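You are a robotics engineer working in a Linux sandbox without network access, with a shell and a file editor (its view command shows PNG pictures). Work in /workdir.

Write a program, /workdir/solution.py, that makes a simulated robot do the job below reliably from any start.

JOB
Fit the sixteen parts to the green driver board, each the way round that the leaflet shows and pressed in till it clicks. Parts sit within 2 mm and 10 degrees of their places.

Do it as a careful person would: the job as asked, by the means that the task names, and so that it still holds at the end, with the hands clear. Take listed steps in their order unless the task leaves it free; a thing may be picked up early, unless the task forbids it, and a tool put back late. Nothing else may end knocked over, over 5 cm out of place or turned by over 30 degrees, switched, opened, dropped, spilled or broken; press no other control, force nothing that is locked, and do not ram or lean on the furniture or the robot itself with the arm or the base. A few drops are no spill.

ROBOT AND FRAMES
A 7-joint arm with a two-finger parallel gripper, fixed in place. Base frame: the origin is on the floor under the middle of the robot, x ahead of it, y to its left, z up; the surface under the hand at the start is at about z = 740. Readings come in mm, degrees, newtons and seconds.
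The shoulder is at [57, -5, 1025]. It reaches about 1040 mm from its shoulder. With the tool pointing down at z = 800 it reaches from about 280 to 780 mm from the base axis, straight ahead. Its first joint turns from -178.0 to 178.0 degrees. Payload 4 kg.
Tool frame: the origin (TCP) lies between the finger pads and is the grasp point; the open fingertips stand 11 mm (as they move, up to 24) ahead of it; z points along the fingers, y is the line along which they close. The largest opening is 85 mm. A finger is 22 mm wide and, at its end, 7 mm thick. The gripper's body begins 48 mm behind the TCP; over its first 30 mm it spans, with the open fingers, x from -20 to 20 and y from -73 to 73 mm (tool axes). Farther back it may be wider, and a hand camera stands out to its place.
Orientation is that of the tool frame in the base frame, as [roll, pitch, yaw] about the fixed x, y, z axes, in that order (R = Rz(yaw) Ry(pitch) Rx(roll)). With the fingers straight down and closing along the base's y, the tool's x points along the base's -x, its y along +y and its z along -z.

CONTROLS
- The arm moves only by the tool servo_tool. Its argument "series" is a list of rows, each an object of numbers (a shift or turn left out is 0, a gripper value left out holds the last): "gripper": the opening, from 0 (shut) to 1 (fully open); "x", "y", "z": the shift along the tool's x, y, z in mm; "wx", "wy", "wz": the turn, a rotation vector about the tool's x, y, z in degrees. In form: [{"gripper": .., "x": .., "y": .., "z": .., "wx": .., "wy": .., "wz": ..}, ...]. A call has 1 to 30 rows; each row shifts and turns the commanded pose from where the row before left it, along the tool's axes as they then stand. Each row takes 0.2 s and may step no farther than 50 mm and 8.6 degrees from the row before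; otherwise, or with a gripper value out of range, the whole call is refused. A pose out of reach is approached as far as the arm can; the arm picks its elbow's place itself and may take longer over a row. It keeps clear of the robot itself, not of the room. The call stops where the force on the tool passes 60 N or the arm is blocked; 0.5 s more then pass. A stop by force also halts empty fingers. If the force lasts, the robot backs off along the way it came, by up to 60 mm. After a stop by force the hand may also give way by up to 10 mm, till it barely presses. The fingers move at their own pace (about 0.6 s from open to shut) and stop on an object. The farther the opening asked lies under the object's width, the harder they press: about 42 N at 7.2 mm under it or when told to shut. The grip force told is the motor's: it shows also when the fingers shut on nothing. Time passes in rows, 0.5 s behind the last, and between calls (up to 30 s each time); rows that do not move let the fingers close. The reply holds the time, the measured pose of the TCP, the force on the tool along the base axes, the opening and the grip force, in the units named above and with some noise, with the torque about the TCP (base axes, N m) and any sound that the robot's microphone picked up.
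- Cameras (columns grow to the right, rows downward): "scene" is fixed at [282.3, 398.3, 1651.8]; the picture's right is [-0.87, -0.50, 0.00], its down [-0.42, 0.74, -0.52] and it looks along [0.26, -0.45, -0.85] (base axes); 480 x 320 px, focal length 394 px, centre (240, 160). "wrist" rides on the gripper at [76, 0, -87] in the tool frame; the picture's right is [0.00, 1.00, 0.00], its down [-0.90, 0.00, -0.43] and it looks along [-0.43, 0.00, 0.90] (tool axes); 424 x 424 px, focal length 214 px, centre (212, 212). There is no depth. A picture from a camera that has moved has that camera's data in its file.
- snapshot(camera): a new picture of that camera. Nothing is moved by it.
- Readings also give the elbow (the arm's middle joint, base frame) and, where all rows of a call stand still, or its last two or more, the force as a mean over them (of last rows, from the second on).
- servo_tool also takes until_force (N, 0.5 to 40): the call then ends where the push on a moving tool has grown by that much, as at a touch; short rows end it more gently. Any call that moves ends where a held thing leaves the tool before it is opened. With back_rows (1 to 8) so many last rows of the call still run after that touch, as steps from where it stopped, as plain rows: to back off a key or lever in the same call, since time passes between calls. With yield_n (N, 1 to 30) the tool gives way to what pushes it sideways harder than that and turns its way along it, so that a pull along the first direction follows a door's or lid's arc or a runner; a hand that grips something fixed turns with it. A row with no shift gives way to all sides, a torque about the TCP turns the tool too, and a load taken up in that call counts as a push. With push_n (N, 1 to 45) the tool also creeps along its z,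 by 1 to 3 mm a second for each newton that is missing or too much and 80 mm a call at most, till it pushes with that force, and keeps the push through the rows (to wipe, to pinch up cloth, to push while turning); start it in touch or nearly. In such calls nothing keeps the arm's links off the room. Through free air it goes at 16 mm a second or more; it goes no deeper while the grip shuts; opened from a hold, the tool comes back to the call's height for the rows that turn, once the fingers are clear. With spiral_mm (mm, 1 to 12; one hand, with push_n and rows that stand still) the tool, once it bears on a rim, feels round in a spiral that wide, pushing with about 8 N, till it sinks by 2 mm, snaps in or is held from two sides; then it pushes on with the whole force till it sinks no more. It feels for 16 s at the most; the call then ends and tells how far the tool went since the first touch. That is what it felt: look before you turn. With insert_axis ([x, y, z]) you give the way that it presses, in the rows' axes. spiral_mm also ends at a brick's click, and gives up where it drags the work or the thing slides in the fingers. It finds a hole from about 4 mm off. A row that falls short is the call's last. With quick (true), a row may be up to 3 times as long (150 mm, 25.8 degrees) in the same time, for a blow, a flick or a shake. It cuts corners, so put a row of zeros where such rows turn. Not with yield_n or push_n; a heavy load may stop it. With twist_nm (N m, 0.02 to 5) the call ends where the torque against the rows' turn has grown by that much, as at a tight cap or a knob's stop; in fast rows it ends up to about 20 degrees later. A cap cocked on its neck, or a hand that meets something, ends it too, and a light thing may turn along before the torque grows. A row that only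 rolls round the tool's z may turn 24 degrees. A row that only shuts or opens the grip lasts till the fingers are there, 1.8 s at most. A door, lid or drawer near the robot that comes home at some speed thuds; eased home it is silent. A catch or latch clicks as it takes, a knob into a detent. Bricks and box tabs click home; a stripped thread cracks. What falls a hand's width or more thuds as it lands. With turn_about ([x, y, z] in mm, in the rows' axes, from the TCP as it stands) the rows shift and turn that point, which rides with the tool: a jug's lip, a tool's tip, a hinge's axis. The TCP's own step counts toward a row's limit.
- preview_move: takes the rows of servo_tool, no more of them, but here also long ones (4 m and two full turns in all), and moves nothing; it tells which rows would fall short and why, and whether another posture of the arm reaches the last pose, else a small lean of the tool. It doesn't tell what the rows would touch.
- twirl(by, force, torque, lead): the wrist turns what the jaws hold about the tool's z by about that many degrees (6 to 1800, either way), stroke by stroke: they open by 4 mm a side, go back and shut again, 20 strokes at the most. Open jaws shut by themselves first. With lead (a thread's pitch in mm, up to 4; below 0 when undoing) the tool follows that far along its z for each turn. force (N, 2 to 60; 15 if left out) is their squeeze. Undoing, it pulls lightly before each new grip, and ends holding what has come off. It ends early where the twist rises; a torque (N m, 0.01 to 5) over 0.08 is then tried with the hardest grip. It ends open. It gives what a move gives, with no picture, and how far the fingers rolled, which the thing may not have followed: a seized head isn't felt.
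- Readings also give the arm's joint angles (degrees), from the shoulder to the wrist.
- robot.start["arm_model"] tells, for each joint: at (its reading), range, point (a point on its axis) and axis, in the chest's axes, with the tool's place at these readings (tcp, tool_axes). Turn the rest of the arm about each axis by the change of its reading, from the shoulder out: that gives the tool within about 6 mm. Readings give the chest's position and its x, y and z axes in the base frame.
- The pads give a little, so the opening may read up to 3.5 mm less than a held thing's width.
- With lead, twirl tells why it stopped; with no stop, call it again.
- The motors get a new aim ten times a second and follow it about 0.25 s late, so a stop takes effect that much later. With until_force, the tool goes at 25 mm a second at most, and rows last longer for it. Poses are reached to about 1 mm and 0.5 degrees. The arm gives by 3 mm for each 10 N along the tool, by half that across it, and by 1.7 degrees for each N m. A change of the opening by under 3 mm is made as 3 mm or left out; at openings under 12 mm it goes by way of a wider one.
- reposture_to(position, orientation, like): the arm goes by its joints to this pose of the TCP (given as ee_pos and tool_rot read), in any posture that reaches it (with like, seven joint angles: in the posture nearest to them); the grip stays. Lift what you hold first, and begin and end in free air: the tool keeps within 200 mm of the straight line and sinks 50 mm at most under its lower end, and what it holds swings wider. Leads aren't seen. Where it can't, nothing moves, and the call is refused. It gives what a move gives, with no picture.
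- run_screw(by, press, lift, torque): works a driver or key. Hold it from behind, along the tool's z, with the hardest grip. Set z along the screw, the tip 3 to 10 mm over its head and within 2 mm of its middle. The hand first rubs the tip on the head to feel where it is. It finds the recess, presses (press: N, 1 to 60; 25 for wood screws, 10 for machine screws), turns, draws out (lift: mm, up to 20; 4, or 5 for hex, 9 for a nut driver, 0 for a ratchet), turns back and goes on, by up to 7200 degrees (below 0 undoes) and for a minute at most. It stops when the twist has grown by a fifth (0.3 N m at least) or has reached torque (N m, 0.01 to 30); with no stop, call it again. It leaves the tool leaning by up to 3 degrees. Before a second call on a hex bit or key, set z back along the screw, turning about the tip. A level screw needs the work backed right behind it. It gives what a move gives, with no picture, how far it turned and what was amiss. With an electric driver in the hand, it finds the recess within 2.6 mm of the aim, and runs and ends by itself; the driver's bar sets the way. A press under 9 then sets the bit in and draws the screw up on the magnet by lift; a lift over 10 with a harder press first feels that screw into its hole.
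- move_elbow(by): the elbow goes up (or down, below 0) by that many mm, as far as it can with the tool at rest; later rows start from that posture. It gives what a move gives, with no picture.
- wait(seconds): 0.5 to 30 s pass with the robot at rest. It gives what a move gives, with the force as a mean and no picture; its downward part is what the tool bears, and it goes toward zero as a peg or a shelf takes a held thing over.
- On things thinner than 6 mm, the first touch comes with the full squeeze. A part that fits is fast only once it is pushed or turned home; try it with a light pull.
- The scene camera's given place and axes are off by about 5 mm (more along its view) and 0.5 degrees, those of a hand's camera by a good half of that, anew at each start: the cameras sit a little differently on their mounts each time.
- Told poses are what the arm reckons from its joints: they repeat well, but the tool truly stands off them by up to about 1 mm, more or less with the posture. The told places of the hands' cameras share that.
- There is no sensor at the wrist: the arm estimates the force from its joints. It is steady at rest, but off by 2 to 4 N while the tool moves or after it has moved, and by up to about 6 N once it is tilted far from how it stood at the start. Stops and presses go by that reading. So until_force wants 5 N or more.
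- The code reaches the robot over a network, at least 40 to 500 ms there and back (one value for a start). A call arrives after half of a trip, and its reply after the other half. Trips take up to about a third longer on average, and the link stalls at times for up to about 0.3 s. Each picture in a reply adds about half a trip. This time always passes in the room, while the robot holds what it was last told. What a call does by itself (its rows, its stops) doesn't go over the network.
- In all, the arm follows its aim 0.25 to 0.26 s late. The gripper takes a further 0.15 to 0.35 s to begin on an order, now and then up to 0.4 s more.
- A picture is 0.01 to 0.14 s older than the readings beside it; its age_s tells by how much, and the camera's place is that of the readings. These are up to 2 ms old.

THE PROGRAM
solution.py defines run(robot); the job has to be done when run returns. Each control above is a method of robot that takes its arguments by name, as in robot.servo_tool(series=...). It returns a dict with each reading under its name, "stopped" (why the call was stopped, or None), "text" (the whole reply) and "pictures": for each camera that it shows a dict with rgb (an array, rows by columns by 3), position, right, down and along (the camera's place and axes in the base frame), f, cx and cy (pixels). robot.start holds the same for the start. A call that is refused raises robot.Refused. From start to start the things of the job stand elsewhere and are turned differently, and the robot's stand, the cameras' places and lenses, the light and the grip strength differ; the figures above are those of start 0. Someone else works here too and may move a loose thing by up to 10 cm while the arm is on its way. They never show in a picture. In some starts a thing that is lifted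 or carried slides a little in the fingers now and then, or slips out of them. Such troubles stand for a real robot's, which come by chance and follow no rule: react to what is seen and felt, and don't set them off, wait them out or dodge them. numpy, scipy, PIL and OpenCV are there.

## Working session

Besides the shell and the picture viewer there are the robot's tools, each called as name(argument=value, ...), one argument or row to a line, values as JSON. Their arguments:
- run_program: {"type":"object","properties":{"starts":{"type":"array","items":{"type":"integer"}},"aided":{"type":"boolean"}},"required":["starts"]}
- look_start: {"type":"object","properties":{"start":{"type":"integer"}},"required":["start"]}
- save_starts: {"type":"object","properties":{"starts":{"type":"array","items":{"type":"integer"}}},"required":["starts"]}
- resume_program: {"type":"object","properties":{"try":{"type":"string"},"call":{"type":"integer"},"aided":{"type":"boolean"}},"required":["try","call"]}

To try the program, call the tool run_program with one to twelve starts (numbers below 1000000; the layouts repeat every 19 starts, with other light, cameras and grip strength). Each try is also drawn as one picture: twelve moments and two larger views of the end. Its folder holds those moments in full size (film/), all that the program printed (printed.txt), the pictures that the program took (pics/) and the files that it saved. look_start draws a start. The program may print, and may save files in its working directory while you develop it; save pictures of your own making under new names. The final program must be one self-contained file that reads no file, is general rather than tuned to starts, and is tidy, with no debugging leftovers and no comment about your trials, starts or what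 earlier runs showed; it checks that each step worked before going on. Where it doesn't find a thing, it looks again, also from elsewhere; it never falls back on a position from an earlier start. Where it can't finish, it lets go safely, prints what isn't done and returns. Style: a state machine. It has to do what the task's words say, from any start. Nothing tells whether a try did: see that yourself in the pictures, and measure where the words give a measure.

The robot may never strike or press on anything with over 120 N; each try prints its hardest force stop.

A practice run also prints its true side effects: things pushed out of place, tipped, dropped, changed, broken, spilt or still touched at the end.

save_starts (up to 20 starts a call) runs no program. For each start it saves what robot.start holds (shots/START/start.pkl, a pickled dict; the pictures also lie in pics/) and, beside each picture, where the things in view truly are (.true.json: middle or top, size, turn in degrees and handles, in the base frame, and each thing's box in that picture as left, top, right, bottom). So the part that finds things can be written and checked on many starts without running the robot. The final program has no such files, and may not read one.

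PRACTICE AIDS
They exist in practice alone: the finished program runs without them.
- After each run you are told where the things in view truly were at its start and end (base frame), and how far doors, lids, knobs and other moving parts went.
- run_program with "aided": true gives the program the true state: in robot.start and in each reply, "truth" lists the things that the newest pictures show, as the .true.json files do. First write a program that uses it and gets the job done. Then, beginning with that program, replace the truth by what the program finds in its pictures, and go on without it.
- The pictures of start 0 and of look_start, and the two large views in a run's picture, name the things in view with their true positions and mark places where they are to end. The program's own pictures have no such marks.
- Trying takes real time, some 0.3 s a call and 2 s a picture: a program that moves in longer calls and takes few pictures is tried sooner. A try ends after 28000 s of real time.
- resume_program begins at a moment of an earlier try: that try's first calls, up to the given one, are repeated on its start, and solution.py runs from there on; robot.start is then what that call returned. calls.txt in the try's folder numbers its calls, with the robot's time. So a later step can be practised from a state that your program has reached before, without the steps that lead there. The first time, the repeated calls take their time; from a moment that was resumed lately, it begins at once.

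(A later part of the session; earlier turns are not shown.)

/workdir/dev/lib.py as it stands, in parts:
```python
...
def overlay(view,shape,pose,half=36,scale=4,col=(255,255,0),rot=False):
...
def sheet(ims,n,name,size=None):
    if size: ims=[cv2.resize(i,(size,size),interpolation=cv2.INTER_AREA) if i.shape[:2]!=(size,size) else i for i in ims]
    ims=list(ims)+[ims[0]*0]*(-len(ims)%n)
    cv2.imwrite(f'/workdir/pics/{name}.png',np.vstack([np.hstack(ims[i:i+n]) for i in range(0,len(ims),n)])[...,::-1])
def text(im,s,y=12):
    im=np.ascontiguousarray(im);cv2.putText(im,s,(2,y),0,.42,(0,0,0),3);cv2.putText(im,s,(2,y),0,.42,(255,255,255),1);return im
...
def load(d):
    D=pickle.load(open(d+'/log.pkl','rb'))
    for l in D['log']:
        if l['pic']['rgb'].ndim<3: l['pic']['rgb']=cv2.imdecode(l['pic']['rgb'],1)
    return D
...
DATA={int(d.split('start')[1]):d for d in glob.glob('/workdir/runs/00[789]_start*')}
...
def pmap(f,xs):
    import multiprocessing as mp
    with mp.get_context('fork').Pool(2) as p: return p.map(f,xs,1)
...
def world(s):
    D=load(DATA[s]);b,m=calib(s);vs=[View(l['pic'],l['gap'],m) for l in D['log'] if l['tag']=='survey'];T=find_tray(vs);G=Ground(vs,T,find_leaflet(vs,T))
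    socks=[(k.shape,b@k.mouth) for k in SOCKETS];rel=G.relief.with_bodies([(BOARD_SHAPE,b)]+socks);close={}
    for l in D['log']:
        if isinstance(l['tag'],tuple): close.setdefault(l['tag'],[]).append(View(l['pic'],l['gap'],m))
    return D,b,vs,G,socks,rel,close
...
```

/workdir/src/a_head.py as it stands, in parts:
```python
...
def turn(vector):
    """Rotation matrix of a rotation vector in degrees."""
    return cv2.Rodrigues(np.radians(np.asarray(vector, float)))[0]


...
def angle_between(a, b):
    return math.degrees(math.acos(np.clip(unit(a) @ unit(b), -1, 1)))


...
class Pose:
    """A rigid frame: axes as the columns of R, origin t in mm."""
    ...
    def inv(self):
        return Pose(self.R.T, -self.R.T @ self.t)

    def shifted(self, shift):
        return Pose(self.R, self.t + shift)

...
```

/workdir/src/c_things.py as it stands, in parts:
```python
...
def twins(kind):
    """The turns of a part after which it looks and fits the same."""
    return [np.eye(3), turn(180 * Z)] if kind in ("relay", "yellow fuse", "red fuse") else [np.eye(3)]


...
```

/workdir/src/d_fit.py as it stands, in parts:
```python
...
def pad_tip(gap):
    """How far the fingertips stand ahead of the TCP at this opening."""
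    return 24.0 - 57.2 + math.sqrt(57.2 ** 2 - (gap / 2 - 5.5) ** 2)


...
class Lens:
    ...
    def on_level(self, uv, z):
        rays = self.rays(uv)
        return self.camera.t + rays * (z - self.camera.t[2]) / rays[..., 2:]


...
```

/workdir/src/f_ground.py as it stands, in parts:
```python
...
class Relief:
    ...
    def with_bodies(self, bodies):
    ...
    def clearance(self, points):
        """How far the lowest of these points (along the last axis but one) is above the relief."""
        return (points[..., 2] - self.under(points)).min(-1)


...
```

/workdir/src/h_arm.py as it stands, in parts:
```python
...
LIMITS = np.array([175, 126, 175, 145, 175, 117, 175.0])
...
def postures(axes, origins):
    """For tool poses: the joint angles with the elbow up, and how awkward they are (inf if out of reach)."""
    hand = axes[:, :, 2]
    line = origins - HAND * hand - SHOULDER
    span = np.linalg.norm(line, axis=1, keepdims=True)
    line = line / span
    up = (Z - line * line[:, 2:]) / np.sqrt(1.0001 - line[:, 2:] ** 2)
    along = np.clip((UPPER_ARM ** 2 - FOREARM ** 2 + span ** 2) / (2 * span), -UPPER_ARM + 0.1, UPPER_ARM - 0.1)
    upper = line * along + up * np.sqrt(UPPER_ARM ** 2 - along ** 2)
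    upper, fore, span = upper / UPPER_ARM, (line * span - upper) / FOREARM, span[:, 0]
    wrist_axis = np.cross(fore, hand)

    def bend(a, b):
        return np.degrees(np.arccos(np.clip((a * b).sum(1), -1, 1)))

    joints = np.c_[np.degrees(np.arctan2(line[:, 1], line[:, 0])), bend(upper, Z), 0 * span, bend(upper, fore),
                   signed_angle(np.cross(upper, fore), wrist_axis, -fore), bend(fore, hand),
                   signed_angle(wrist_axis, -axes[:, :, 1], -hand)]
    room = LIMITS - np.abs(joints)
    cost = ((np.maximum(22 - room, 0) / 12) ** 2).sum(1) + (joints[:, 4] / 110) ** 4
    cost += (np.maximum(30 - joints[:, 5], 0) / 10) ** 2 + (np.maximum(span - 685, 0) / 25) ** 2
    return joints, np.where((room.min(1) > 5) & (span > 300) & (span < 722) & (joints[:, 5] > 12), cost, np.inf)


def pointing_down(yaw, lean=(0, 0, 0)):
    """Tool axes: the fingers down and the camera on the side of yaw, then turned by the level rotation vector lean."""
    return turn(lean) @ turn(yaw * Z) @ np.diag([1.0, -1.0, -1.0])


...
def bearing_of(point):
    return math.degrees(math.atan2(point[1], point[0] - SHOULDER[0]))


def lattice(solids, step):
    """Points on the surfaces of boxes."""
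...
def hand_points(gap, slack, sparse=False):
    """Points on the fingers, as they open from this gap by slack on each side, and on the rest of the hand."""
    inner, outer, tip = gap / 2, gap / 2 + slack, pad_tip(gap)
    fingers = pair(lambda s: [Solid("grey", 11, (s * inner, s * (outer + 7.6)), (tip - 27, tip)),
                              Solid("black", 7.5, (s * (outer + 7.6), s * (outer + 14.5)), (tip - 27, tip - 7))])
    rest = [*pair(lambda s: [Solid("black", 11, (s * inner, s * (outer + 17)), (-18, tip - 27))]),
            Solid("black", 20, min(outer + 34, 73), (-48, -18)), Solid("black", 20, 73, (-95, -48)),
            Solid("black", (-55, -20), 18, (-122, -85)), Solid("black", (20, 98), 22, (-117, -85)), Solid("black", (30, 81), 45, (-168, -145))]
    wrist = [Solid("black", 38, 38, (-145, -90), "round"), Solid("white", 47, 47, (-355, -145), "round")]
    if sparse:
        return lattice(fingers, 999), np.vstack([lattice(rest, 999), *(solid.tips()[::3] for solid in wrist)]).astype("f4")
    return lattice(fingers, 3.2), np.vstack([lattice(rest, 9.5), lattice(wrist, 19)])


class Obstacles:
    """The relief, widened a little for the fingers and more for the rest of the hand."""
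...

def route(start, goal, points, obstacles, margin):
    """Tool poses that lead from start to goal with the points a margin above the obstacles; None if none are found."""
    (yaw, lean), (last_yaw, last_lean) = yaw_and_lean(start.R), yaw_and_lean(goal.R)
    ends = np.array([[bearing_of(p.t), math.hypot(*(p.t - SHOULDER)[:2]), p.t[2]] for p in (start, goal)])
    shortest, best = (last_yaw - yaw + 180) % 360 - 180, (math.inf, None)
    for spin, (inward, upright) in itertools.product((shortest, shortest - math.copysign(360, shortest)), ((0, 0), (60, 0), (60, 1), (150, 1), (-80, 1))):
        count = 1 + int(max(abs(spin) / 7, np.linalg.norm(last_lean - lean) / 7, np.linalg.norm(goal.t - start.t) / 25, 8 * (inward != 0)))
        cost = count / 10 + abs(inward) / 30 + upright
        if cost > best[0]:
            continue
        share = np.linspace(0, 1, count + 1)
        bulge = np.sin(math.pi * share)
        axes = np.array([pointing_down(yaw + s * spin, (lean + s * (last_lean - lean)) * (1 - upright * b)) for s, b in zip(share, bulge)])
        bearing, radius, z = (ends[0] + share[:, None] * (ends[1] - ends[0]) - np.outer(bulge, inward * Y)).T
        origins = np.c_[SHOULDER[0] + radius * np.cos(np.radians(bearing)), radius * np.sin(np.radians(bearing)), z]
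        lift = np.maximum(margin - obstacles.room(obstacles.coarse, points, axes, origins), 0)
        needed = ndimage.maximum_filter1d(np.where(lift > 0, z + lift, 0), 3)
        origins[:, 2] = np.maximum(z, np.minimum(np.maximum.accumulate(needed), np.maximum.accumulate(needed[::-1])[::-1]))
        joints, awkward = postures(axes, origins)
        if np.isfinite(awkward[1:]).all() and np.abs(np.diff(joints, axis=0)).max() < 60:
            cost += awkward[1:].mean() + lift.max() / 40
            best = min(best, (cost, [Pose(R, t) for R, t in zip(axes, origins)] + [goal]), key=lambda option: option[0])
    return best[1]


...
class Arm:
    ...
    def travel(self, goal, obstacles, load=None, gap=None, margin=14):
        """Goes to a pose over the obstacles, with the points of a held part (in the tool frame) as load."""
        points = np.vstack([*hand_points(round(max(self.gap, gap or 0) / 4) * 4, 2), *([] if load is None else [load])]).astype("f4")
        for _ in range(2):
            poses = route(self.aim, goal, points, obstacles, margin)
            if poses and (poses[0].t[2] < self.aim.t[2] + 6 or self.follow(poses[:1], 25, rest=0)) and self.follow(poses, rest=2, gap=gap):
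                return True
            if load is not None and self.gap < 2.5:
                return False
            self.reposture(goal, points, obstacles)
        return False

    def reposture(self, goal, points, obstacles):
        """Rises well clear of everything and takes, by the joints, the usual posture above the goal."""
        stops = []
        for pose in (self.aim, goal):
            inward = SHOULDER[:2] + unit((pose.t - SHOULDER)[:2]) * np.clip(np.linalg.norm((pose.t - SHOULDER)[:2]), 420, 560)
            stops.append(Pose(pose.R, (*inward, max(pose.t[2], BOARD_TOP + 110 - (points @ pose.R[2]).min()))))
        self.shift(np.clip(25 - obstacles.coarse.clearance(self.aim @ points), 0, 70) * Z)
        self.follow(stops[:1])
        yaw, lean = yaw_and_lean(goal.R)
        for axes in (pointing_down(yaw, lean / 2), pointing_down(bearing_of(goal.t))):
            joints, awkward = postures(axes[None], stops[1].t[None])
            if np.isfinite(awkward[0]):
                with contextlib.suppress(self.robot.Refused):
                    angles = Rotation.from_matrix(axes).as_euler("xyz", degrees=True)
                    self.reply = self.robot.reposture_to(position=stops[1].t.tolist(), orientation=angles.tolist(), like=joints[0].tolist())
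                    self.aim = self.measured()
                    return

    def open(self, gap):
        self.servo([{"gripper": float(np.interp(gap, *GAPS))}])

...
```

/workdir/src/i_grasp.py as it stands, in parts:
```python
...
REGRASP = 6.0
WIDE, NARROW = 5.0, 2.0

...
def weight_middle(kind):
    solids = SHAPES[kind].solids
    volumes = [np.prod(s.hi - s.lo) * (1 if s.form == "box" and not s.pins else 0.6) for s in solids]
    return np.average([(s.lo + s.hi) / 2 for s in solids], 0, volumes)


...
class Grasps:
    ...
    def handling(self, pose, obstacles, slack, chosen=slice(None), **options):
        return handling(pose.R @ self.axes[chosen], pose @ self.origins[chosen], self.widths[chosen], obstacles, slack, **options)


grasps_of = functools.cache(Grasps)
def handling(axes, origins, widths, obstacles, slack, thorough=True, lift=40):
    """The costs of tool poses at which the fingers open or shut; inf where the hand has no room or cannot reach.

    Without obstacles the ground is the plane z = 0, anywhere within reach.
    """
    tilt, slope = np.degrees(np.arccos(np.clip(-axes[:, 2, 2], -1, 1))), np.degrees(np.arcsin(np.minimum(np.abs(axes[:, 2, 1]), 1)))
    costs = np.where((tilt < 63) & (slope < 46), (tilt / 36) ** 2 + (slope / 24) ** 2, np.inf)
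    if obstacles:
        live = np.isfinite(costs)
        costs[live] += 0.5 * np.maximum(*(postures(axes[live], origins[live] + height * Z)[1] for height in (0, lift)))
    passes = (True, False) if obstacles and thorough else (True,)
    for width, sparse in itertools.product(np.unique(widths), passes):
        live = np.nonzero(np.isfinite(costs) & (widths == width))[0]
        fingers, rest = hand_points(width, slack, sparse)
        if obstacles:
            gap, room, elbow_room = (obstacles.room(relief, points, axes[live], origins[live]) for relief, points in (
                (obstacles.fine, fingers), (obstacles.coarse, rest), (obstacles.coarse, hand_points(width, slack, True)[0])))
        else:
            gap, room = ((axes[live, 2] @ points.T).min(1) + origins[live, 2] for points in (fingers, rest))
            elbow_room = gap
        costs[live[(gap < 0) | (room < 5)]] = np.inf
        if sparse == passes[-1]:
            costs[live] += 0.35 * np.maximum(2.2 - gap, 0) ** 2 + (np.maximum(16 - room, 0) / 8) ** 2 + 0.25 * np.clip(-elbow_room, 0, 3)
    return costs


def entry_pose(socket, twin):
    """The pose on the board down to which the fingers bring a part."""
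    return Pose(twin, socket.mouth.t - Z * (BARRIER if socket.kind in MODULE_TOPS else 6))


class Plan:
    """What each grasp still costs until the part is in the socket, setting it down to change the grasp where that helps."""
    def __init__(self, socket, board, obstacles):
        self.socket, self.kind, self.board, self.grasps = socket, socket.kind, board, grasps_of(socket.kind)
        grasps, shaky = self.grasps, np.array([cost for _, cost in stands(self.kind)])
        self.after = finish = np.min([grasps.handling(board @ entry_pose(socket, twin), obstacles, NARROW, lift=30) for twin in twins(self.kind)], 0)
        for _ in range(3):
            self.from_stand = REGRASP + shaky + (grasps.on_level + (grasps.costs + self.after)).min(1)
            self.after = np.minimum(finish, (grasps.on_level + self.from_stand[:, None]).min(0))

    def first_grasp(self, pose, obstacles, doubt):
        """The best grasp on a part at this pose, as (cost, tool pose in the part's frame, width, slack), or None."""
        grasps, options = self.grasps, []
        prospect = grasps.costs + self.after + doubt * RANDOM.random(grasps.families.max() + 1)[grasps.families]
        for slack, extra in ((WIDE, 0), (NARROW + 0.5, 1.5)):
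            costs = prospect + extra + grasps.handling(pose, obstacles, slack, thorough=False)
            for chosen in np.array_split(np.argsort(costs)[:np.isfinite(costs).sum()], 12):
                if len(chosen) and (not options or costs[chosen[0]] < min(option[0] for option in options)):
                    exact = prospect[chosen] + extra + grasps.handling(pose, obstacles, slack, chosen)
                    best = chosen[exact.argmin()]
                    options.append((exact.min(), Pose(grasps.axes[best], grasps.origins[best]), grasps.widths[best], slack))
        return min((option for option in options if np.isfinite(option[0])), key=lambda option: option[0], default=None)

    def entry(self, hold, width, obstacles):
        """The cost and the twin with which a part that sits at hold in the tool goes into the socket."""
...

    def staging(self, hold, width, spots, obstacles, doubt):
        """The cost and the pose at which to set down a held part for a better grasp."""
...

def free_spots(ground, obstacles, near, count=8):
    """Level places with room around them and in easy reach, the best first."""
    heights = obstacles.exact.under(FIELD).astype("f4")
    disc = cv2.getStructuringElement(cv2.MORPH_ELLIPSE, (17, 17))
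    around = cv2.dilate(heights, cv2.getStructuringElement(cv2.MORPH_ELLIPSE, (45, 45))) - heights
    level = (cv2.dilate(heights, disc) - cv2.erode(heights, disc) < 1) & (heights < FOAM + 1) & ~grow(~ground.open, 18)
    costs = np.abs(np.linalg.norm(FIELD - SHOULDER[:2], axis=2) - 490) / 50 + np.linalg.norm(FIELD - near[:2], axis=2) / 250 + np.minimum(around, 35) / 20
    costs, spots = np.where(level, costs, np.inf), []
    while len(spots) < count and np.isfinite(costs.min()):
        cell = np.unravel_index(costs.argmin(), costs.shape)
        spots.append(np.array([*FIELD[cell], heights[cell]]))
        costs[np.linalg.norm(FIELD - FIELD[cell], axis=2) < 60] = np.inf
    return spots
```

```bash
cd /workdir && cat > dev/q2.py <<'E'
from lib import *
R=pickle.load(open('dev/p2.pkl','rb'))
for k in SHAPES: grasps_of(k)
def desc(T):
    tilt=angle_between(T.R[:,2],-Z);return '%+d'%(tilt*np.sign(T.R[2,0]+1e-6))
def f(s):
    D,b,vs,G,socks,rel,close=world(s);parts=[(r['k'],Pose(*r['res'][0][3])) for r in R if r['s']==s and r['res'][0][0]>0];fitted=[];out=[]
    for so in SOCKETS:
        mine=[p for p in parts if p[0]==so.kind]
        if mine:
            me=mine[0];parts=[p for p in parts if p is not me];t0=time.process_time()
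            ob=Obstacles(rel.with_bodies(fitted+[(SHAPES[k],p) for k,p in parts]));t1=time.process_time()
            pl=Plan(so,b,ob);t2=time.process_time();pose=me[1];pose=pose.shifted(-Z*np.clip(rel.clearance(pose@SHAPES[so.kind].tips),-1.5,1.5));txt='';n=0
            while n<4:
                g=pl.first_grasp(pose,ob,0)
                if g is None: txt+=' NONE tilt%d at %s'%(angle_between(pose.R[:,2],Z),pose.t.round());n=-1;break
                c,tw=pl.entry(g[1].inv(),g[2],ob);txt+=' [%.1f w%.0f s%.0f %s]'%(g[0],g[2],g[3],desc(pose@g[1]))
                c2,st=(np.inf,None) if c<REGRASP else pl.staging(g[1].inv(),g[2],free_spots(G,ob,pose.t),ob,0)
                if c<=c2 and np.isfinite(c): txt+=' in %.1f %s'%(c,desc(b@Pose(tw)@g[1]));break
                if st is None: txt+=' NOSTAGE';n=-1;break
                txt+=' stage %.1f %s'%(c2,desc(st@g[1]));pose=st;n+=1
            out.append((s,so.kind,n,txt,(t1-t0,t2-t1,time.process_time()-t2)))
        fitted.append((SHAPES[so.kind],b@so.home))
    return out
O=[o for r in pmap(f,sorted(DATA)) for o in r];pickle.dump(O,open('dev/q2.pkl','wb'))
for k in SHAPES:
    o=[x for x in O if x[1]==k];print(k,collections.Counter(x[2] for x in o),np.mean([x[4] for x in o],0))
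for x in O:
    if x[2]<0 or x[2]>1 or (x[0]<24 and x[1] in('capacitor','red fuse')) or x[0]==19: print(*x[:4])
E
time python3 dev/q2.py
```

```text
controller Counter({0: 18, 1: 1}) [0.01 0.23 0.11]
chip Counter({0: 14, -1: 2, 3: 1, 2: 1, 1: 1}) [0.01 0.17 0.16]
capacitor Counter({1: 8, 0: 7, 2: 2, -1: 2}) [0.01 1.34 0.28]
power module Counter({0: 16, 1: 1}) [0.01 0.21 0.11]
driver Counter({0: 64, 1: 4, 2: 4, -1: 2}) [0.01 0.24 0.14]
plug Counter({0: 67, 1: 4, 2: 2, -1: 1}) [0.01 0.18 0.08]
relay Counter({0: 36, 1: 2}) [0.01 0.58 0.08]
yellow fuse Counter({-1: 8, 0: 6, 1: 4, 2: 1}) [0.01 0.47 0.1 ]
red fuse Counter({-1: 18, 2: 1}) [0.01 0.32 0.07]
19 controller 0  [2.1 w18 s5 -8] in 0.0 -7
19 chip 0  [2.8 w16 s5 +3] in 0.0 +0
19 capacitor 1  [13.0 w16 s5 -1] stage 11.6 +0 [5.6 w16 s5 +52] in 1.1 -37
19 driver 0  [1.7 w15 s5 +0] in 0.0 +0
19 driver 0  [1.7 w15 s5 +0] in 0.0 +0
19 driver 0  [1.7 w15 s5 +0] in 0.0 +0
19 driver 0  [1.7 w15 s5 +0] in 0.0 +0
19 plug 0  [9.1 w13 s5 -31] in 2.8 +60
19 plug 0  [1.6 w13 s5 +1] in 0.0 +0
19 plug 0  [1.6 w13 s5 +0] in 0.0 +0
19 plug 0  [1.6 w13 s5 +0] in 0.0 +0
19 yellow fuse -1  NONE tilt96 at [ 707. -360.  756.]
19 red fuse -1  NONE tilt87 at [ 663. -397.  746.]
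19 relay 0  [2.5 w12 s5 +21] in 0.4 +22
19 relay 0  [2.1 w28 s5 +7] in 0.0 +7
20 capacitor 1  [15.1 w16 s5 +11] stage 12.1 +0 [6.1 w16 s5 +52] in 1.7 -37
20 yellow fuse -1  NONE tilt103 at [ 618. -152.  759.]
20 red fuse -1  NONE tilt88 at [ 559. -180.  751.]
21 capacitor 2  [30.2 w16 s5 -4] stage 25.2 -16 [18.5 w16 s5 -16] stage 12.5 -16 [5.8 w16 s5 +45] in 1.9 -46
21 red fuse -1  NONE tilt70 at [ 562. -325.  750.]
22 chip 3  [43.7 w36 s5 +33] stage 35.3 +32 [28.5 w16 s5 -37] stage 25.1 +52 [14.9 w16 s5 +44] stage 10.2 -45 [2.7 w16 s5 +0] in 0.0 +0
22 capacitor 0  [6.2 w16 s5 +53] in 1.1 -37
22 plug 2  [20.9 w13 s5 -1] stage 19.1 +0 [13.1 w13 s5 +44] stage 9.2 -45 [1.6 w13 s5 +0] in 0.0 +0
22 yellow fuse 2  [37.5 w19 s2 +40] stage 27.4 -30 [20.7 w4 s5 +45] stage 15.3 -44 [7.6 w4 s5 +59] in 1.2 -30
22 red fuse -1  NONE tilt85 at [ 687. -286.  750.]
23 capacitor 1  [13.4 w16 s5 +7] stage 11.6 +7 [5.5 w16 s5 -45] in 1.6 +45
23 yellow fuse -1  NONE tilt87 at [ 547. -251.  751.]
23 red fuse -1  NONE tilt89 at [ 601. -213.  757.]
24 yellow fuse -1  NONE tilt87 at [ 736. -317.  751.]
24 red fuse -1  NONE tilt89 at [ 620. -238.  757.]
25 chip 2  [33.9 w36 s5 +6] stage 29.1 +10 [23.0 w16 s5 -37] stage 19.6 +52 [10.8 w16 s5 +59] in 0.8 -29
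25 driver -1  NONE tilt132 at [845. 196. 755.]
25 red fuse -1  NONE tilt88 at [ 509. -138.  751.]
26 capacitor 2  [29.2 w16 s5 -37] stage 25.6 +52 [17.3 w16 s5 -45] stage 13.1 +44 [5.5 w16 s5 +45] in 1.6 -45
26 yellow fuse -1  NONE tilt88 at [ 673. -277.  751.]
26 red fuse -1  NONE tilt87 at [ 531. -126.  751.]
27 driver 2  [26.8 w20 s5 +14] stage 23.7 +14 [17.9 w20 s5 -45] stage 10.6 +60 [1.7 w15 s5 +0] in 0.0 +0
27 red fuse -1  NONE tilt87 at [ 577. -178.  751.]
28 chip -1  NONE tilt9 at [788. 417. 741.]
28 plug 2  [21.2 w13 s5 +5] stage 19.1 +7 [13.1 w13 s5 +45] stage 9.2 -45 [1.6 w13 s5 +0] in 0.0 +0
28 yellow fuse -1  NONE tilt90 at [ 763. -168.  751.]
28 red fuse -1  NONE tilt88 at [591.  -4. 757.]
29 capacitor -1  NONE tilt90 at [ 652. -308.  763.]
29 red fuse -1  NONE tilt87 at [ 636. -340.  757.]
30 capacitor -1  NONE tilt90 at [ 827. -266.  748.]
30 driver 2  [30.6 w15 s5 +2] stage 29.0 -45 [21.5 w15 s5 -37] stage 18.2 +48 [10.3 w15 s5 +56] in 3.4 -37
30 yellow fuse -1  NONE tilt87 at [ 663. -179.  757.]
30 red fuse 2  [31.0 w19 s5 -24] stage 26.6 +22 [20.2 w4 s5 -37] stage 15.1 +52 [7.0 w4 s5 +52] in 1.2 -37
31 yellow fuse -1  NONE tilt87 at [ 791. -372.  751.]
31 red fuse -1  NONE tilt88 at [ 539. -254.  751.]
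32 plug -1  NONE tilt90 at [602. 302. 757.]
32 red fuse -1  NONE tilt87 at [ 590. -389.  751.]
33 driver 2  [27.5 w20 s5 +10] stage 23.6 +7 [17.5 w20 s5 -45] stage 10.5 +59 [1.7 w15 s5 +0] in 0.0 +0
33 driver 2  [27.9 w20 s5 -28] stage 24.2 -29 [17.5 w20 s5 -45] stage 10.5 +60 [1.7 w15 s5 +0] in 0.0 +0
33 red fuse -1  NONE tilt87 at [ 716. -167.  757.]
34 chip -1  NONE tilt20 at [831. 293. 752.]
34 driver -1  NONE tilt94 at [909. 212. 750.]
34 red fuse -1  NONE tilt83 at [ 687. -364.  755.]
35 red fuse -1  NONE tilt81 at [ 621. -322.  753.]
36 red fuse -1  NONE tilt87 at [ 672. -195.  757.]
37 red fuse -1  NONE tilt88 at [634. -43. 757.]
real	1m27.055s
user	2m42.721s
sys	0m0.734s
```

```bash
cd /workdir && cat > dev/q3.py <<'E'
from lib import *
s=19;D,b,vs,G,socks,rel,close=world(s)
for i in (12,13):
    so=SOCKETS[i];ob=Obstacles(rel.with_bodies([(SHAPES[k.kind],b@k.home) for k in SOCKETS[:i]]));g=grasps_of(so.kind)
    fin=np.min([g.handling(b@entry_pose(so,t),ob,NARROW) for t in twins(so.kind)],0);lev=g.on_level[:2].min(0)
    tilt=np.round(np.degrees(np.arccos(-g.axes[:,2,2]))*np.sign(g.axes[:,2,0]+1e-6),1)
    for t in np.unique(tilt):
        m=(tilt==t)&(g.widths>10)
        if abs(t)<64 and abs(t)>20: print(i,t,m.sum(),np.isfinite(fin[m]).sum(),np.isfinite(lev[m]).sum(),np.isfinite((fin+lev)[m]).sum(),(fin+lev+g.costs)[m].min().round(1))
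E
python3 dev/q3.py
```

```text
12 -60.0 412 0 8 0 inf
12 -52.5 354 0 6 0 inf
12 -45.0 364 8 4 0 inf
12 -37.5 370 140 8 6 8.8
12 -30.0 378 178 6 4 8.1
12 -22.5 382 190 0 0 inf
12 22.5 382 190 0 0 inf
12 30.0 378 178 0 0 inf
12 37.5 370 140 8 6 10.7
12 45.0 364 0 4 0 inf
12 52.5 354 0 6 0 inf
12 60.0 412 0 8 0 inf
13 -60.0 412 0 8 0 inf
13 -52.5 354 0 6 0 inf
13 -45.0 364 0 4 0 inf
13 -37.5 370 0 8 0 inf
13 -30.0 378 0 6 0 inf
13 -22.5 382 0 0 0 inf
13 22.5 382 0 0 0 inf
13 30.0 378 0 0 0 inf
13 37.5 370 0 8 0 inf
13 45.0 364 0 4 0 inf
13 52.5 354 0 6 0 inf
13 60.0 412 0 8 0 inf
```

```bash
cd /workdir && python3 - <<'E'
p='src/h_arm.py';s=open(p).read()
s=s.replace("(s * inner, s * (outer + 7.6))","(s * inner, s * (outer + 7))").replace("(s * (outer + 7.6), s * (outer + 14.5))","(s * (outer + 7), s * (outer + 14.5))")
open(p,'w').write(s)
p='src/i_grasp.py';s=open(p).read()
s=s.replace("WIDE, NARROW = 5.0, 2.0","WIDE, NARROW = 5.0, 2.5").replace("obstacles, NARROW, lift=","obstacles, 0, lift=").replace("(NARROW + 0.5, 1.5)","(NARROW, 1.5)")
open(p,'w').write(s)
E
cat > dev/q3.py <<'E'
from lib import *
g=grasps_of('red fuse');lev=g.on_level[:2].min(0);tilt=np.round(np.degrees(np.arccos(-g.axes[:,2,2]))*np.sign(g.axes[:,2,0]+1e-6),1)
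def f(s):
    D,b,vs,G,socks,rel,close=world(s);o='%d yaw%4d '%(s,(math.degrees(math.atan2(b.R[1,1],b.R[0,1]))-bearing_of(b@SOCKETS[12].mouth.t)+180)%360-180)
    for i in (12,13):
        so=SOCKETS[i];ob=Obstacles(rel.with_bodies([(SHAPES[k.kind],b@k.home) for k in SOCKETS[:i]]))
        fin=np.min([g.handling(b@entry_pose(so,t),ob,0) for t in twins(so.kind)],0)
        o+='| r%d '%np.linalg.norm((b@so.mouth.t)[:2])+' '.join('%d:%.0f'%(t,c) for t in np.unique(tilt) if np.isfinite(c:=(fin+lev+g.costs)[(tilt==t)&(g.widths>10)].min(initial=np.inf)))
    return o
print(*pmap(f,sorted(DATA)),sep='\n')
E
python3 dev/q3.py
```

```text
19 yaw 153 | r552 -37:9 -30:8 37:11| r540 -37:9 -30:9 37:11
20 yaw 165 | r603 | r597 -30:11
21 yaw-161 | r452 -52:9 -45:8 -37:8 -30:8| r462 -52:11 -45:9 -37:8 -30:9 37:11 52:12
22 yaw -95 | r548 -52:9 -45:8 -37:8 -30:8 37:10 45:8 52:9 60:9| r576 -52:11 -45:9 -37:9 -30:9 37:10 45:9 52:11
23 yaw  99 | r628 -52:9 -45:8 -37:8 -30:8 37:10 45:8 52:9 60:10| r600 -52:11 -45:9 -37:9 -30:9 37:10 45:9 52:11
24 yaw -59 | r415 -52:10 -45:9| r439 -52:11 -45:9 -37:9 -30:9
25 yaw  99 | r657 -52:9 -45:8 -37:8 -30:8 37:10 45:8 52:9 60:11| r629 -52:11 -45:9 -37:9 -30:9 37:11 45:9 52:11
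26 yaw 101 | r684 -45:9 -37:8 -30:8 37:10 45:9| r657 -52:11 -45:9 -37:9 -30:9 37:10 45:9 52:11
27 yaw -80 | r507 -52:9 -45:8 -37:8 -30:8 37:10 45:8 52:9 60:9| r535 -52:11 -45:9 -37:9 -30:9 37:10 45:9 52:11
28 yaw  64 | r726 -52:10 -45:8 -37:8 -30:8 37:10 45:8 52:9 60:10| r701 -52:11 -45:9 -37:9 -30:9 37:10 45:9 52:11
29 yaw -69 | r501 -60:11 -52:9 -45:8 -37:8 -30:8 37:10 45:8 52:9 60:11| r527 -52:11 -45:9 -37:9 -30:9 37:10 45:9 52:11
30 yaw   1 | r604 | r604 
31 yaw 153 | r545 -37:9 -30:8 37:11| r533 -37:9 -30:9 37:11
32 yaw  83 | r680 -52:9 -45:8 -37:8 -30:8 37:10 45:8 52:9 60:9| r652 -52:11 -45:9 -37:9 -30:9 37:11 45:9 52:11
33 yaw -87 | r493 -52:9 -45:8 -37:8 -30:8 37:10 45:8 52:9 60:10| r521 -52:11 -45:9 -37:9 -30:9 37:10 45:9 52:11
34 yaw -82 | r492 -52:9 -45:8 -37:8 -30:8 37:10 45:8 52:9 60:9| r520 -52:11 -45:9 -37:9 -30:9 37:10 45:9 52:11
35 yaw-126 | r437 -52:9 -45:8 -37:8 -30:8 37:10 45:8 52:9 60:10| r460 -52:11 -45:9 -37:8 -30:9 37:10 45:9 52:11
36 yaw  85 | r661 -52:10 -45:8 -37:8 -30:8 37:10 45:8 52:9 60:9| r633 -52:11 -45:9 -37:9 -30:9 37:10 45:9 52:11
37 yaw-105 | r429 -52:9 -45:8 -37:8 -30:8 37:10 45:8 52:9 60:10| r456 -52:11 -45:9 -37:9 -30:9 37:10 45:9 52:11
```

```bash
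cd /workdir && python3 - <<'E'
p='src/h_arm.py';s=open(p).read()
a=s.index("    room = LIMITS - np.abs(joints)");b=s.index("def pointing_down")
s=s[:a]+'''    flipped = joints * (1, 1, 1, 1, 1, -1, 1) - np.sign(joints) * (0, 0, 0, 0, 180, 0, 180)
    joints = np.stack([joints, flipped])
    room = LIMITS - np.abs(joints)
    cost = ((np.maximum(22 - room, 0) / 12) ** 2).sum(2) + (joints[..., 4] / 100) ** 4
    cost += (np.maximum(25 - np.abs(joints[..., 5]), 0) / 18) ** 2 + (np.maximum(span - 685, 0) / 25) ** 2
    return joints, np.where((room.min(2) > 5) & (span > 300) & (span < 722) & (np.abs(joints[..., 4]) < 140), cost, np.inf)


def awkwardness(axes, origins):
    return postures(axes, origins)[1].min(0)


def strain_along(axes, origins, start):
    """How awkward the joints get as they follow these poses from the start angles; inf if they cannot."""
    (joints, costs), total = postures(axes, origins), 0
    for step in range(1, len(axes)):
        jumps = np.abs(joints[:, step] - start)[:, 4:].sum(1)
        start, total = joints[jumps.argmin(), step], total + costs[jumps.argmin(), step] + (math.inf if jumps.min() > 220 else 0)
    return total / (len(axes) - 1)


'''+s[b:]
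s=s.replace('''"""For tool poses: the joint angles with the elbow up, and how awkward they are (inf if out of reach)."""''','''"""For tool poses: the joint angles, with the elbow up and the wrist bent either way, and how awkward they are."""''')
s=s.replace('''        joints, awkward = postures(axes, origins)
        if np.isfinite(awkward[1:]).all() and np.abs(np.diff(joints, axis=0)).max() < 60:
            cost += awkward[1:].mean() + lift.max() / 40
            best = min(best, (cost, [Pose(R, t) for R, t in zip(axes, origins)] + [goal]), key=lambda option: option[0])
''','''        cost += strain_along(axes, origins, joints) + lift.max() / 40
        if cost < best[0]:
            best = (cost, [Pose(R, t) for R, t in zip(axes, origins)] + [goal])
''').replace("def route(start, goal, points,","def route(start, joints, goal, points,").replace("route(self.aim, goal,","route(self.aim, self.reply[\"joint angles\"], goal,")
s=s.replace('''        for axes in (pointing_down(yaw, lean / 2), pointing_down(bearing_of(goal.t))):
            joints, awkward = postures(axes[None], stops[1].t[None])
            if np.isfinite(awkward[0]):''','''        for axes in (goal.R, pointing_down(yaw, lean / 2), pointing_down(bearing_of(goal.t))):
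            joints, awkward = postures(axes[None], stops[1].t[None])
            if np.isfinite(awkward.min()):''').replace("like=joints[0].tolist()","like=joints[awkward.argmin(), 0].tolist()")
open(p,'w').write(s)
p='src/i_grasp.py';s=open(p).read()
s=s.replace("postures(axes[live], origins[live] + height * Z)[1]","awkwardness(axes[live], origins[live] + height * Z)")
open(p,'w').write(s)
E
python3 dev/q3.py | grep -E "^(20|24|30)"; python3 dev/q2.py | grep -E "Counter|NO|\[[23][0-9]"
```

```text
20 yaw 165 | r603 | r597 -30:11
24 yaw -59 | r415 -52:10 -45:9 45:9 52:10 60:11| r439 -52:11 -45:9 -37:9 -30:9 37:11 45:10 52:12
30 yaw   1 | r604 37:10 45:8| r604 37:11 45:9
controller Counter({0: 19}) [0.01 0.25 0.11]
chip Counter({0: 14, 2: 2, -1: 2, 1: 1}) [0.01 0.19 0.17]
capacitor Counter({0: 8, 1: 7, 2: 2, -1: 2}) [0.01 1.45 0.31]
power module Counter({0: 17}) [0.01 0.24 0.11]
driver Counter({0: 64, 2: 5, 1: 3, -1: 2}) [0.01 0.26 0.16]
plug Counter({0: 67, 1: 4, 2: 2, -1: 1}) [0.01 0.2  0.09]
relay Counter({0: 36, 1: 2}) [0.01 0.63 0.09]
yellow fuse Counter({-1: 7, 0: 6, 1: 5, 2: 1}) [0.01 0.53 0.12]
red fuse Counter({0: 13, 1: 5, -1: 1}) [0.01 0.43 0.1 ]
19 yellow fuse -1  NONE tilt96 at [ 707. -360.  756.]
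19 red fuse -1  NONE tilt87 at [ 663. -397.  746.]
20 yellow fuse -1  NONE tilt103 at [ 618. -152.  759.]
21 capacitor 2  [29.6 w16 s5 -4] stage 24.8 -16 [18.1 w16 s5 -16] stage 12.5 -16 [5.9 w16 s5 +45] in 1.9 -46
22 chip 2  [37.5 w36 s5 +33] stage 29.1 +32 [22.3 w16 s5 -37] stage 18.8 +52 [8.6 w16 s5 -30] in 2.9 +59
22 plug 2  [20.9 w13 s5 +1] stage 19.1 +0 [13.1 w13 s5 +44] stage 9.2 -45 [1.6 w13 s5 +0] in 0.0 +0
22 yellow fuse 2  [36.5 w19 s2 +40] stage 26.6 -30 [19.9 w4 s5 -45] stage 14.4 +44 [6.8 w4 s5 +59] in 0.7 -30
23 yellow fuse -1  NONE tilt87 at [ 547. -251.  751.]
24 yellow fuse -1  NONE tilt87 at [ 736. -317.  751.]
25 chip 2  [33.9 w36 s5 +6] stage 29.0 +10 [23.0 w16 s5 -30] stage 20.3 +59 [10.8 w16 s5 +59] in 0.8 -29
25 driver -1  NONE tilt132 at [845. 196. 755.]
26 capacitor 2  [29.2 w16 s5 -37] stage 25.4 +52 [17.3 w16 s5 +45] stage 13.1 -44 [5.5 w16 s5 -45] in 1.6 +45
26 driver 2  [27.6 w20 s5 +0] stage 23.5 +0 [17.5 w20 s5 -45] stage 10.5 +59 [1.7 w15 s5 +0] in 0.0 +0
26 yellow fuse -1  NONE tilt88 at [ 673. -277.  751.]
27 driver 2  [26.8 w20 s5 +14] stage 23.7 +14 [17.9 w20 s5 -45] stage 10.6 +60 [1.7 w15 s5 +0] in 0.0 +0
28 chip -1  NONE tilt9 at [788. 417. 741.]
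28 plug 2  [21.2 w13 s5 -5] stage 19.1 -7 [13.1 w13 s5 +45] stage 9.2 -45 [1.6 w13 s5 +0] in 0.0 +0
28 yellow fuse -1  NONE tilt90 at [ 763. -168.  751.]
29 capacitor -1  NONE tilt90 at [ 652. -308.  763.]
30 capacitor -1  NONE tilt90 at [ 827. -266.  748.]
30 driver 2  [30.4 w15 s5 +10] stage 28.6 -37 [21.5 w15 s5 -37] stage 18.2 +48 [10.4 w15 s5 -48] in 2.0 +44
31 yellow fuse -1  NONE tilt87 at [ 791. -372.  751.]
32 driver 2  [26.0 w20 s5 +1] stage 23.6 +0 [17.6 w20 s5 -45] stage 10.5 +60 [1.7 w15 s5 +0] in 0.0 -1
32 plug -1  NONE tilt90 at [602. 302. 757.]
33 driver 2  [27.9 w20 s5 -28] stage 24.2 -29 [17.5 w20 s5 -45] stage 10.5 +60 [1.7 w15 s5 +0] in 0.0 +0
34 chip -1  NONE tilt20 at [831. 293. 752.]
34 driver -1  NONE tilt94 at [909. 212. 750.]
```

```bash
cd /workdir && cat > dev/q4.py <<'E'
from lib import *
R=pickle.load(open('dev/p2.pkl','rb'));ims=[]
for s,k,x in ((23,'yellow fuse',547),(24,'yellow fuse',736),(31,'yellow fuse',791),(19,'red fuse',663),(19,'yellow fuse',707),(25,'driver',845),(29,'capacitor',652),(30,'capacitor',827),(34,'chip',831),(34,'driver',909)):
    D,b,vs,G,socks,rel,close=world(s);P=[(r['k'],Pose(*r['res'][0][3]),r) for r in R if r['s']==s and r['res'][0][0]>0]
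    me=min([p for p in P if p[0]==k],key=lambda p:abs(p[1].t[0]-x));ob=Obstacles(rel.with_bodies([(SHAPES[p[0]],p[1]) for p in P if p is not me]));g=grasps_of(k)
    pose=me[1];c=rel.clearance(pose@SHAPES[k].tips);pose=pose.shifted(-Z*np.clip(c,-1.5,1.5))
    print(s,k,'clear %.1f'%c,'axes z',pose.R[2],'flat',np.isfinite(g.handling(pose.shifted(-Z*(pose@SHAPES[k].tips)[:,2].min()),None,WIDE)).sum(),'sparse',np.isfinite(g.handling(pose,ob,NARROW,thorough=False)).sum(),'full',np.isfinite(g.handling(pose,ob,NARROW)).sum(),'near',[(p[0],np.linalg.norm(p[1].t-pose.t).round()) for p in P if p is not me and np.linalg.norm(p[1].t-pose.t)<50])
    v=close[[t for t in close if np.allclose(t[1],me[2]['P'])][0]][0];ims.append(text(overlay(v,SHAPES[k],me[1],half=70,scale=2),'%d %s'%(s,k)))
sheet(ims,5,'a')
E
python3 dev/q4.py
```

```text
23 yellow fuse clear -0.1 axes z [-0.   -1.    0.06] flat 180 sparse 26 full 0 near [('yellow fuse', np.float64(0.0))]
24 yellow fuse clear -0.2 axes z [ 0.   -1.    0.05] flat 182 sparse 0 full 0 near []
31 yellow fuse clear -1.3 axes z [ 0.02 -1.    0.05] flat 136 sparse 0 full 0 near []
19 red fuse clear 0.2 axes z [-0.54 -0.84  0.04] flat 0 sparse 0 full 0 near []
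19 yellow fuse clear 0.7 axes z [-0.3  -0.95 -0.11] flat 0 sparse 0 full 0 near []
25 driver clear -0.6 axes z [ 0.    0.74 -0.67] flat 3074 sparse 0 full 0 near []
29 capacitor clear 0.1 axes z [-0.1   0.99 -0.01] flat 633 sparse 18 full 0 near [('red fuse', np.float64(36.0))]
30 capacitor clear -0.3 axes z [-0.58 -0.81 -0.01] flat 628 sparse 0 full 0 near []
34 chip clear -1.5 axes z [0.   0.35 0.94] flat 2901 sparse 1 full 0 near []
34 driver clear 2.8 axes z [-1.    0.02 -0.08] flat 2445 sparse 0 full 0 near []
```

View /workdir/pics/a.png

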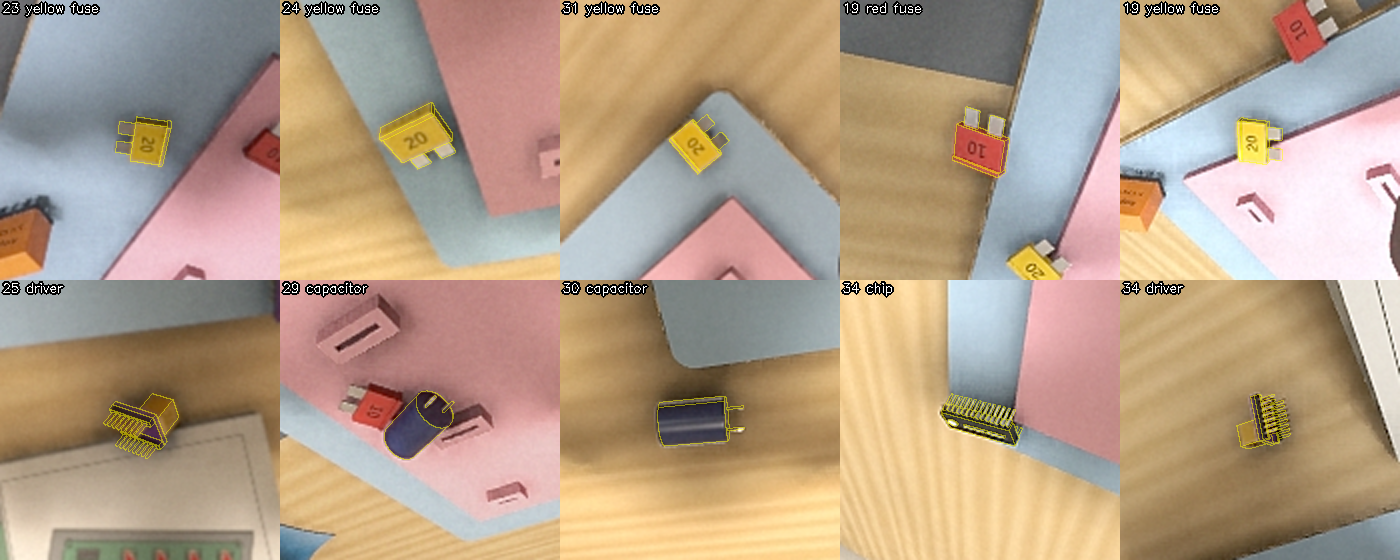

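```bash
cd /workdir && python3 - <<'E'
p='src/i_grasp.py';s=open(p).read()
s=s.replace("costs[live[(gap < 0) | (room < 5)]]","costs[live[(gap < -0.8) | (room < 5)]]")
s=s.replace('''def free_spots(''','''def rough_grasp(part, obstacles, doubt):
    """A level squeeze across the part as it lies, good enough to move it: (cost, tool pose in its frame, width, slack) or None."""
    points, middle = part.pose @ lattice(part.shape.solids, 2.5), part.pose @ weight_middle(part.kind)
    options = []
    for yaw in range(0, 360, 15):
        closing = pointing_down(yaw)[:, 1]
        extents = [np.ptp(points @ turn(skewed * Z) @ closing) for skewed in (0, -12, 12)]
        width, centre = 2.0 * math.ceil(extents[0] / 2), (points @ closing).min() + extents[0] / 2
        axes = np.repeat([pointing_down(yaw) @ turn(lean * Y) for lean in range(-50, 51, 10)], 9, 0)
        tips = middle + (centre - middle @ closing) * closing + axes[:, :, 0] * np.tile(np.arange(-12, 13, 3), 11)[:, None]
        origins = tips + axes[:, :, 2] * (5 - pad_tip(width))
        origins[:, 2] += np.maximum(0.4 - obstacles.room(obstacles.fine, hand_points(width, NARROW)[0], axes, origins), 0)
        local = (points - origins[:, None]) @ axes
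        inset = np.minimum(11 - np.abs(local[..., 0]), pad_tip(width) - local[..., 2])
        depth = np.minimum(*(np.where(side * local[..., 1] > width / 4, inset, -9).max(1) for side in (1, -1)))
        share = np.clip(inset, 0, 1).mean(1)
        costs = np.where(depth > 1.8, 8 / np.clip(depth, 1, 8) + 3 * (1 - share) + 12 * (extents[0] / min(extents) - 1) + width / 15, np.inf)
        live = np.isfinite(costs)
        costs[live] += handling(axes[live], origins[live], np.full(live.sum(), width), obstacles, NARROW)
        best = costs.argmin()
        options.append((costs[best] + doubt * RANDOM.random(), part.pose.inv() @ Pose(axes[best], origins[best]), width, NARROW))
    return min((option for option in options if np.isfinite(option[0])), key=lambda option: option[0], default=None)


def free_spots(''')
open(p,'w').write(s)
p='dev/q2.py';s=open(p).read()
s=s.replace("mine=[p for p in parts if p[0]==so.kind]","mine=[p for p in parts if p[0]==so.kind]").replace("parts=[p for p in parts if p is not me]","parts=[p for p in parts if np.linalg.norm(p[1].t-me[1].t)>3]")
s=s.replace("if g is None: txt+=","if g is None: q=rough_grasp(type('P',(),dict(kind=so.kind,pose=pose,shape=SHAPES[so.kind])),ob,0);txt+=' ROUGH '+(q and '%.1f w%d %s'%(q[0],q[2],desc(pose@q[1])) or 'no');txt+=")
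open(p,'w').write(s)
E
python3 dev/q2.py | grep -E "Counter|NO|fuse.*\[[23][0-9]"
```

```text
controller Counter({0: 19}) [0.01 0.28 0.11]
chip Counter({0: 15, 1: 2, 2: 1, -1: 1}) [0.01 0.21 0.16]
capacitor Counter({0: 9, 1: 9, 2: 1}) [0.01 1.45 0.31]
power module Counter({0: 17}) [0.01 0.27 0.11]
driver Counter({0: 64, 2: 5, 1: 3, -1: 2}) [0.01 0.28 0.16]
plug Counter({0: 67, 1: 4, 2: 2}) [0.01 0.2  0.09]
relay Counter({0: 36, 1: 2}) [0.01 0.65 0.09]
yellow fuse Counter({0: 8, 1: 7, -1: 3, 2: 1}) [0.01 0.51 0.13]
red fuse Counter({0: 13, 1: 5, -1: 1}) [0.01 0.43 0.1 ]
19 yellow fuse 1  [24.3 w19 s2 +19] stage 14.4 +18 [8.1 w19 s5 +56] in 0.7 -30
19 red fuse -1  ROUGH 6.0 w22 -10 NONE tilt87 at [ 663. -397.  746.]
22 yellow fuse 2  [36.3 w19 s5 +40] stage 26.6 -30 [19.9 w4 s5 +45] stage 14.5 -44 [6.8 w4 s5 +59] in 0.7 -30
24 yellow fuse -1  ROUGH no NONE tilt87 at [ 736. -317.  751.]
25 driver -1  ROUGH 6.4 w30 +19 NONE tilt132 at [845. 196. 755.]
26 yellow fuse -1  ROUGH 7.4 w24 +0 NONE tilt88 at [ 673. -277.  751.]
28 chip -1  ROUGH no NONE tilt9 at [788. 417. 741.]
31 yellow fuse -1  ROUGH 10.0 w26 +19 NONE tilt87 at [ 791. -372.  751.]
34 driver -1  ROUGH 6.2 w24 +39 NONE tilt94 at [909. 212. 750.]
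```

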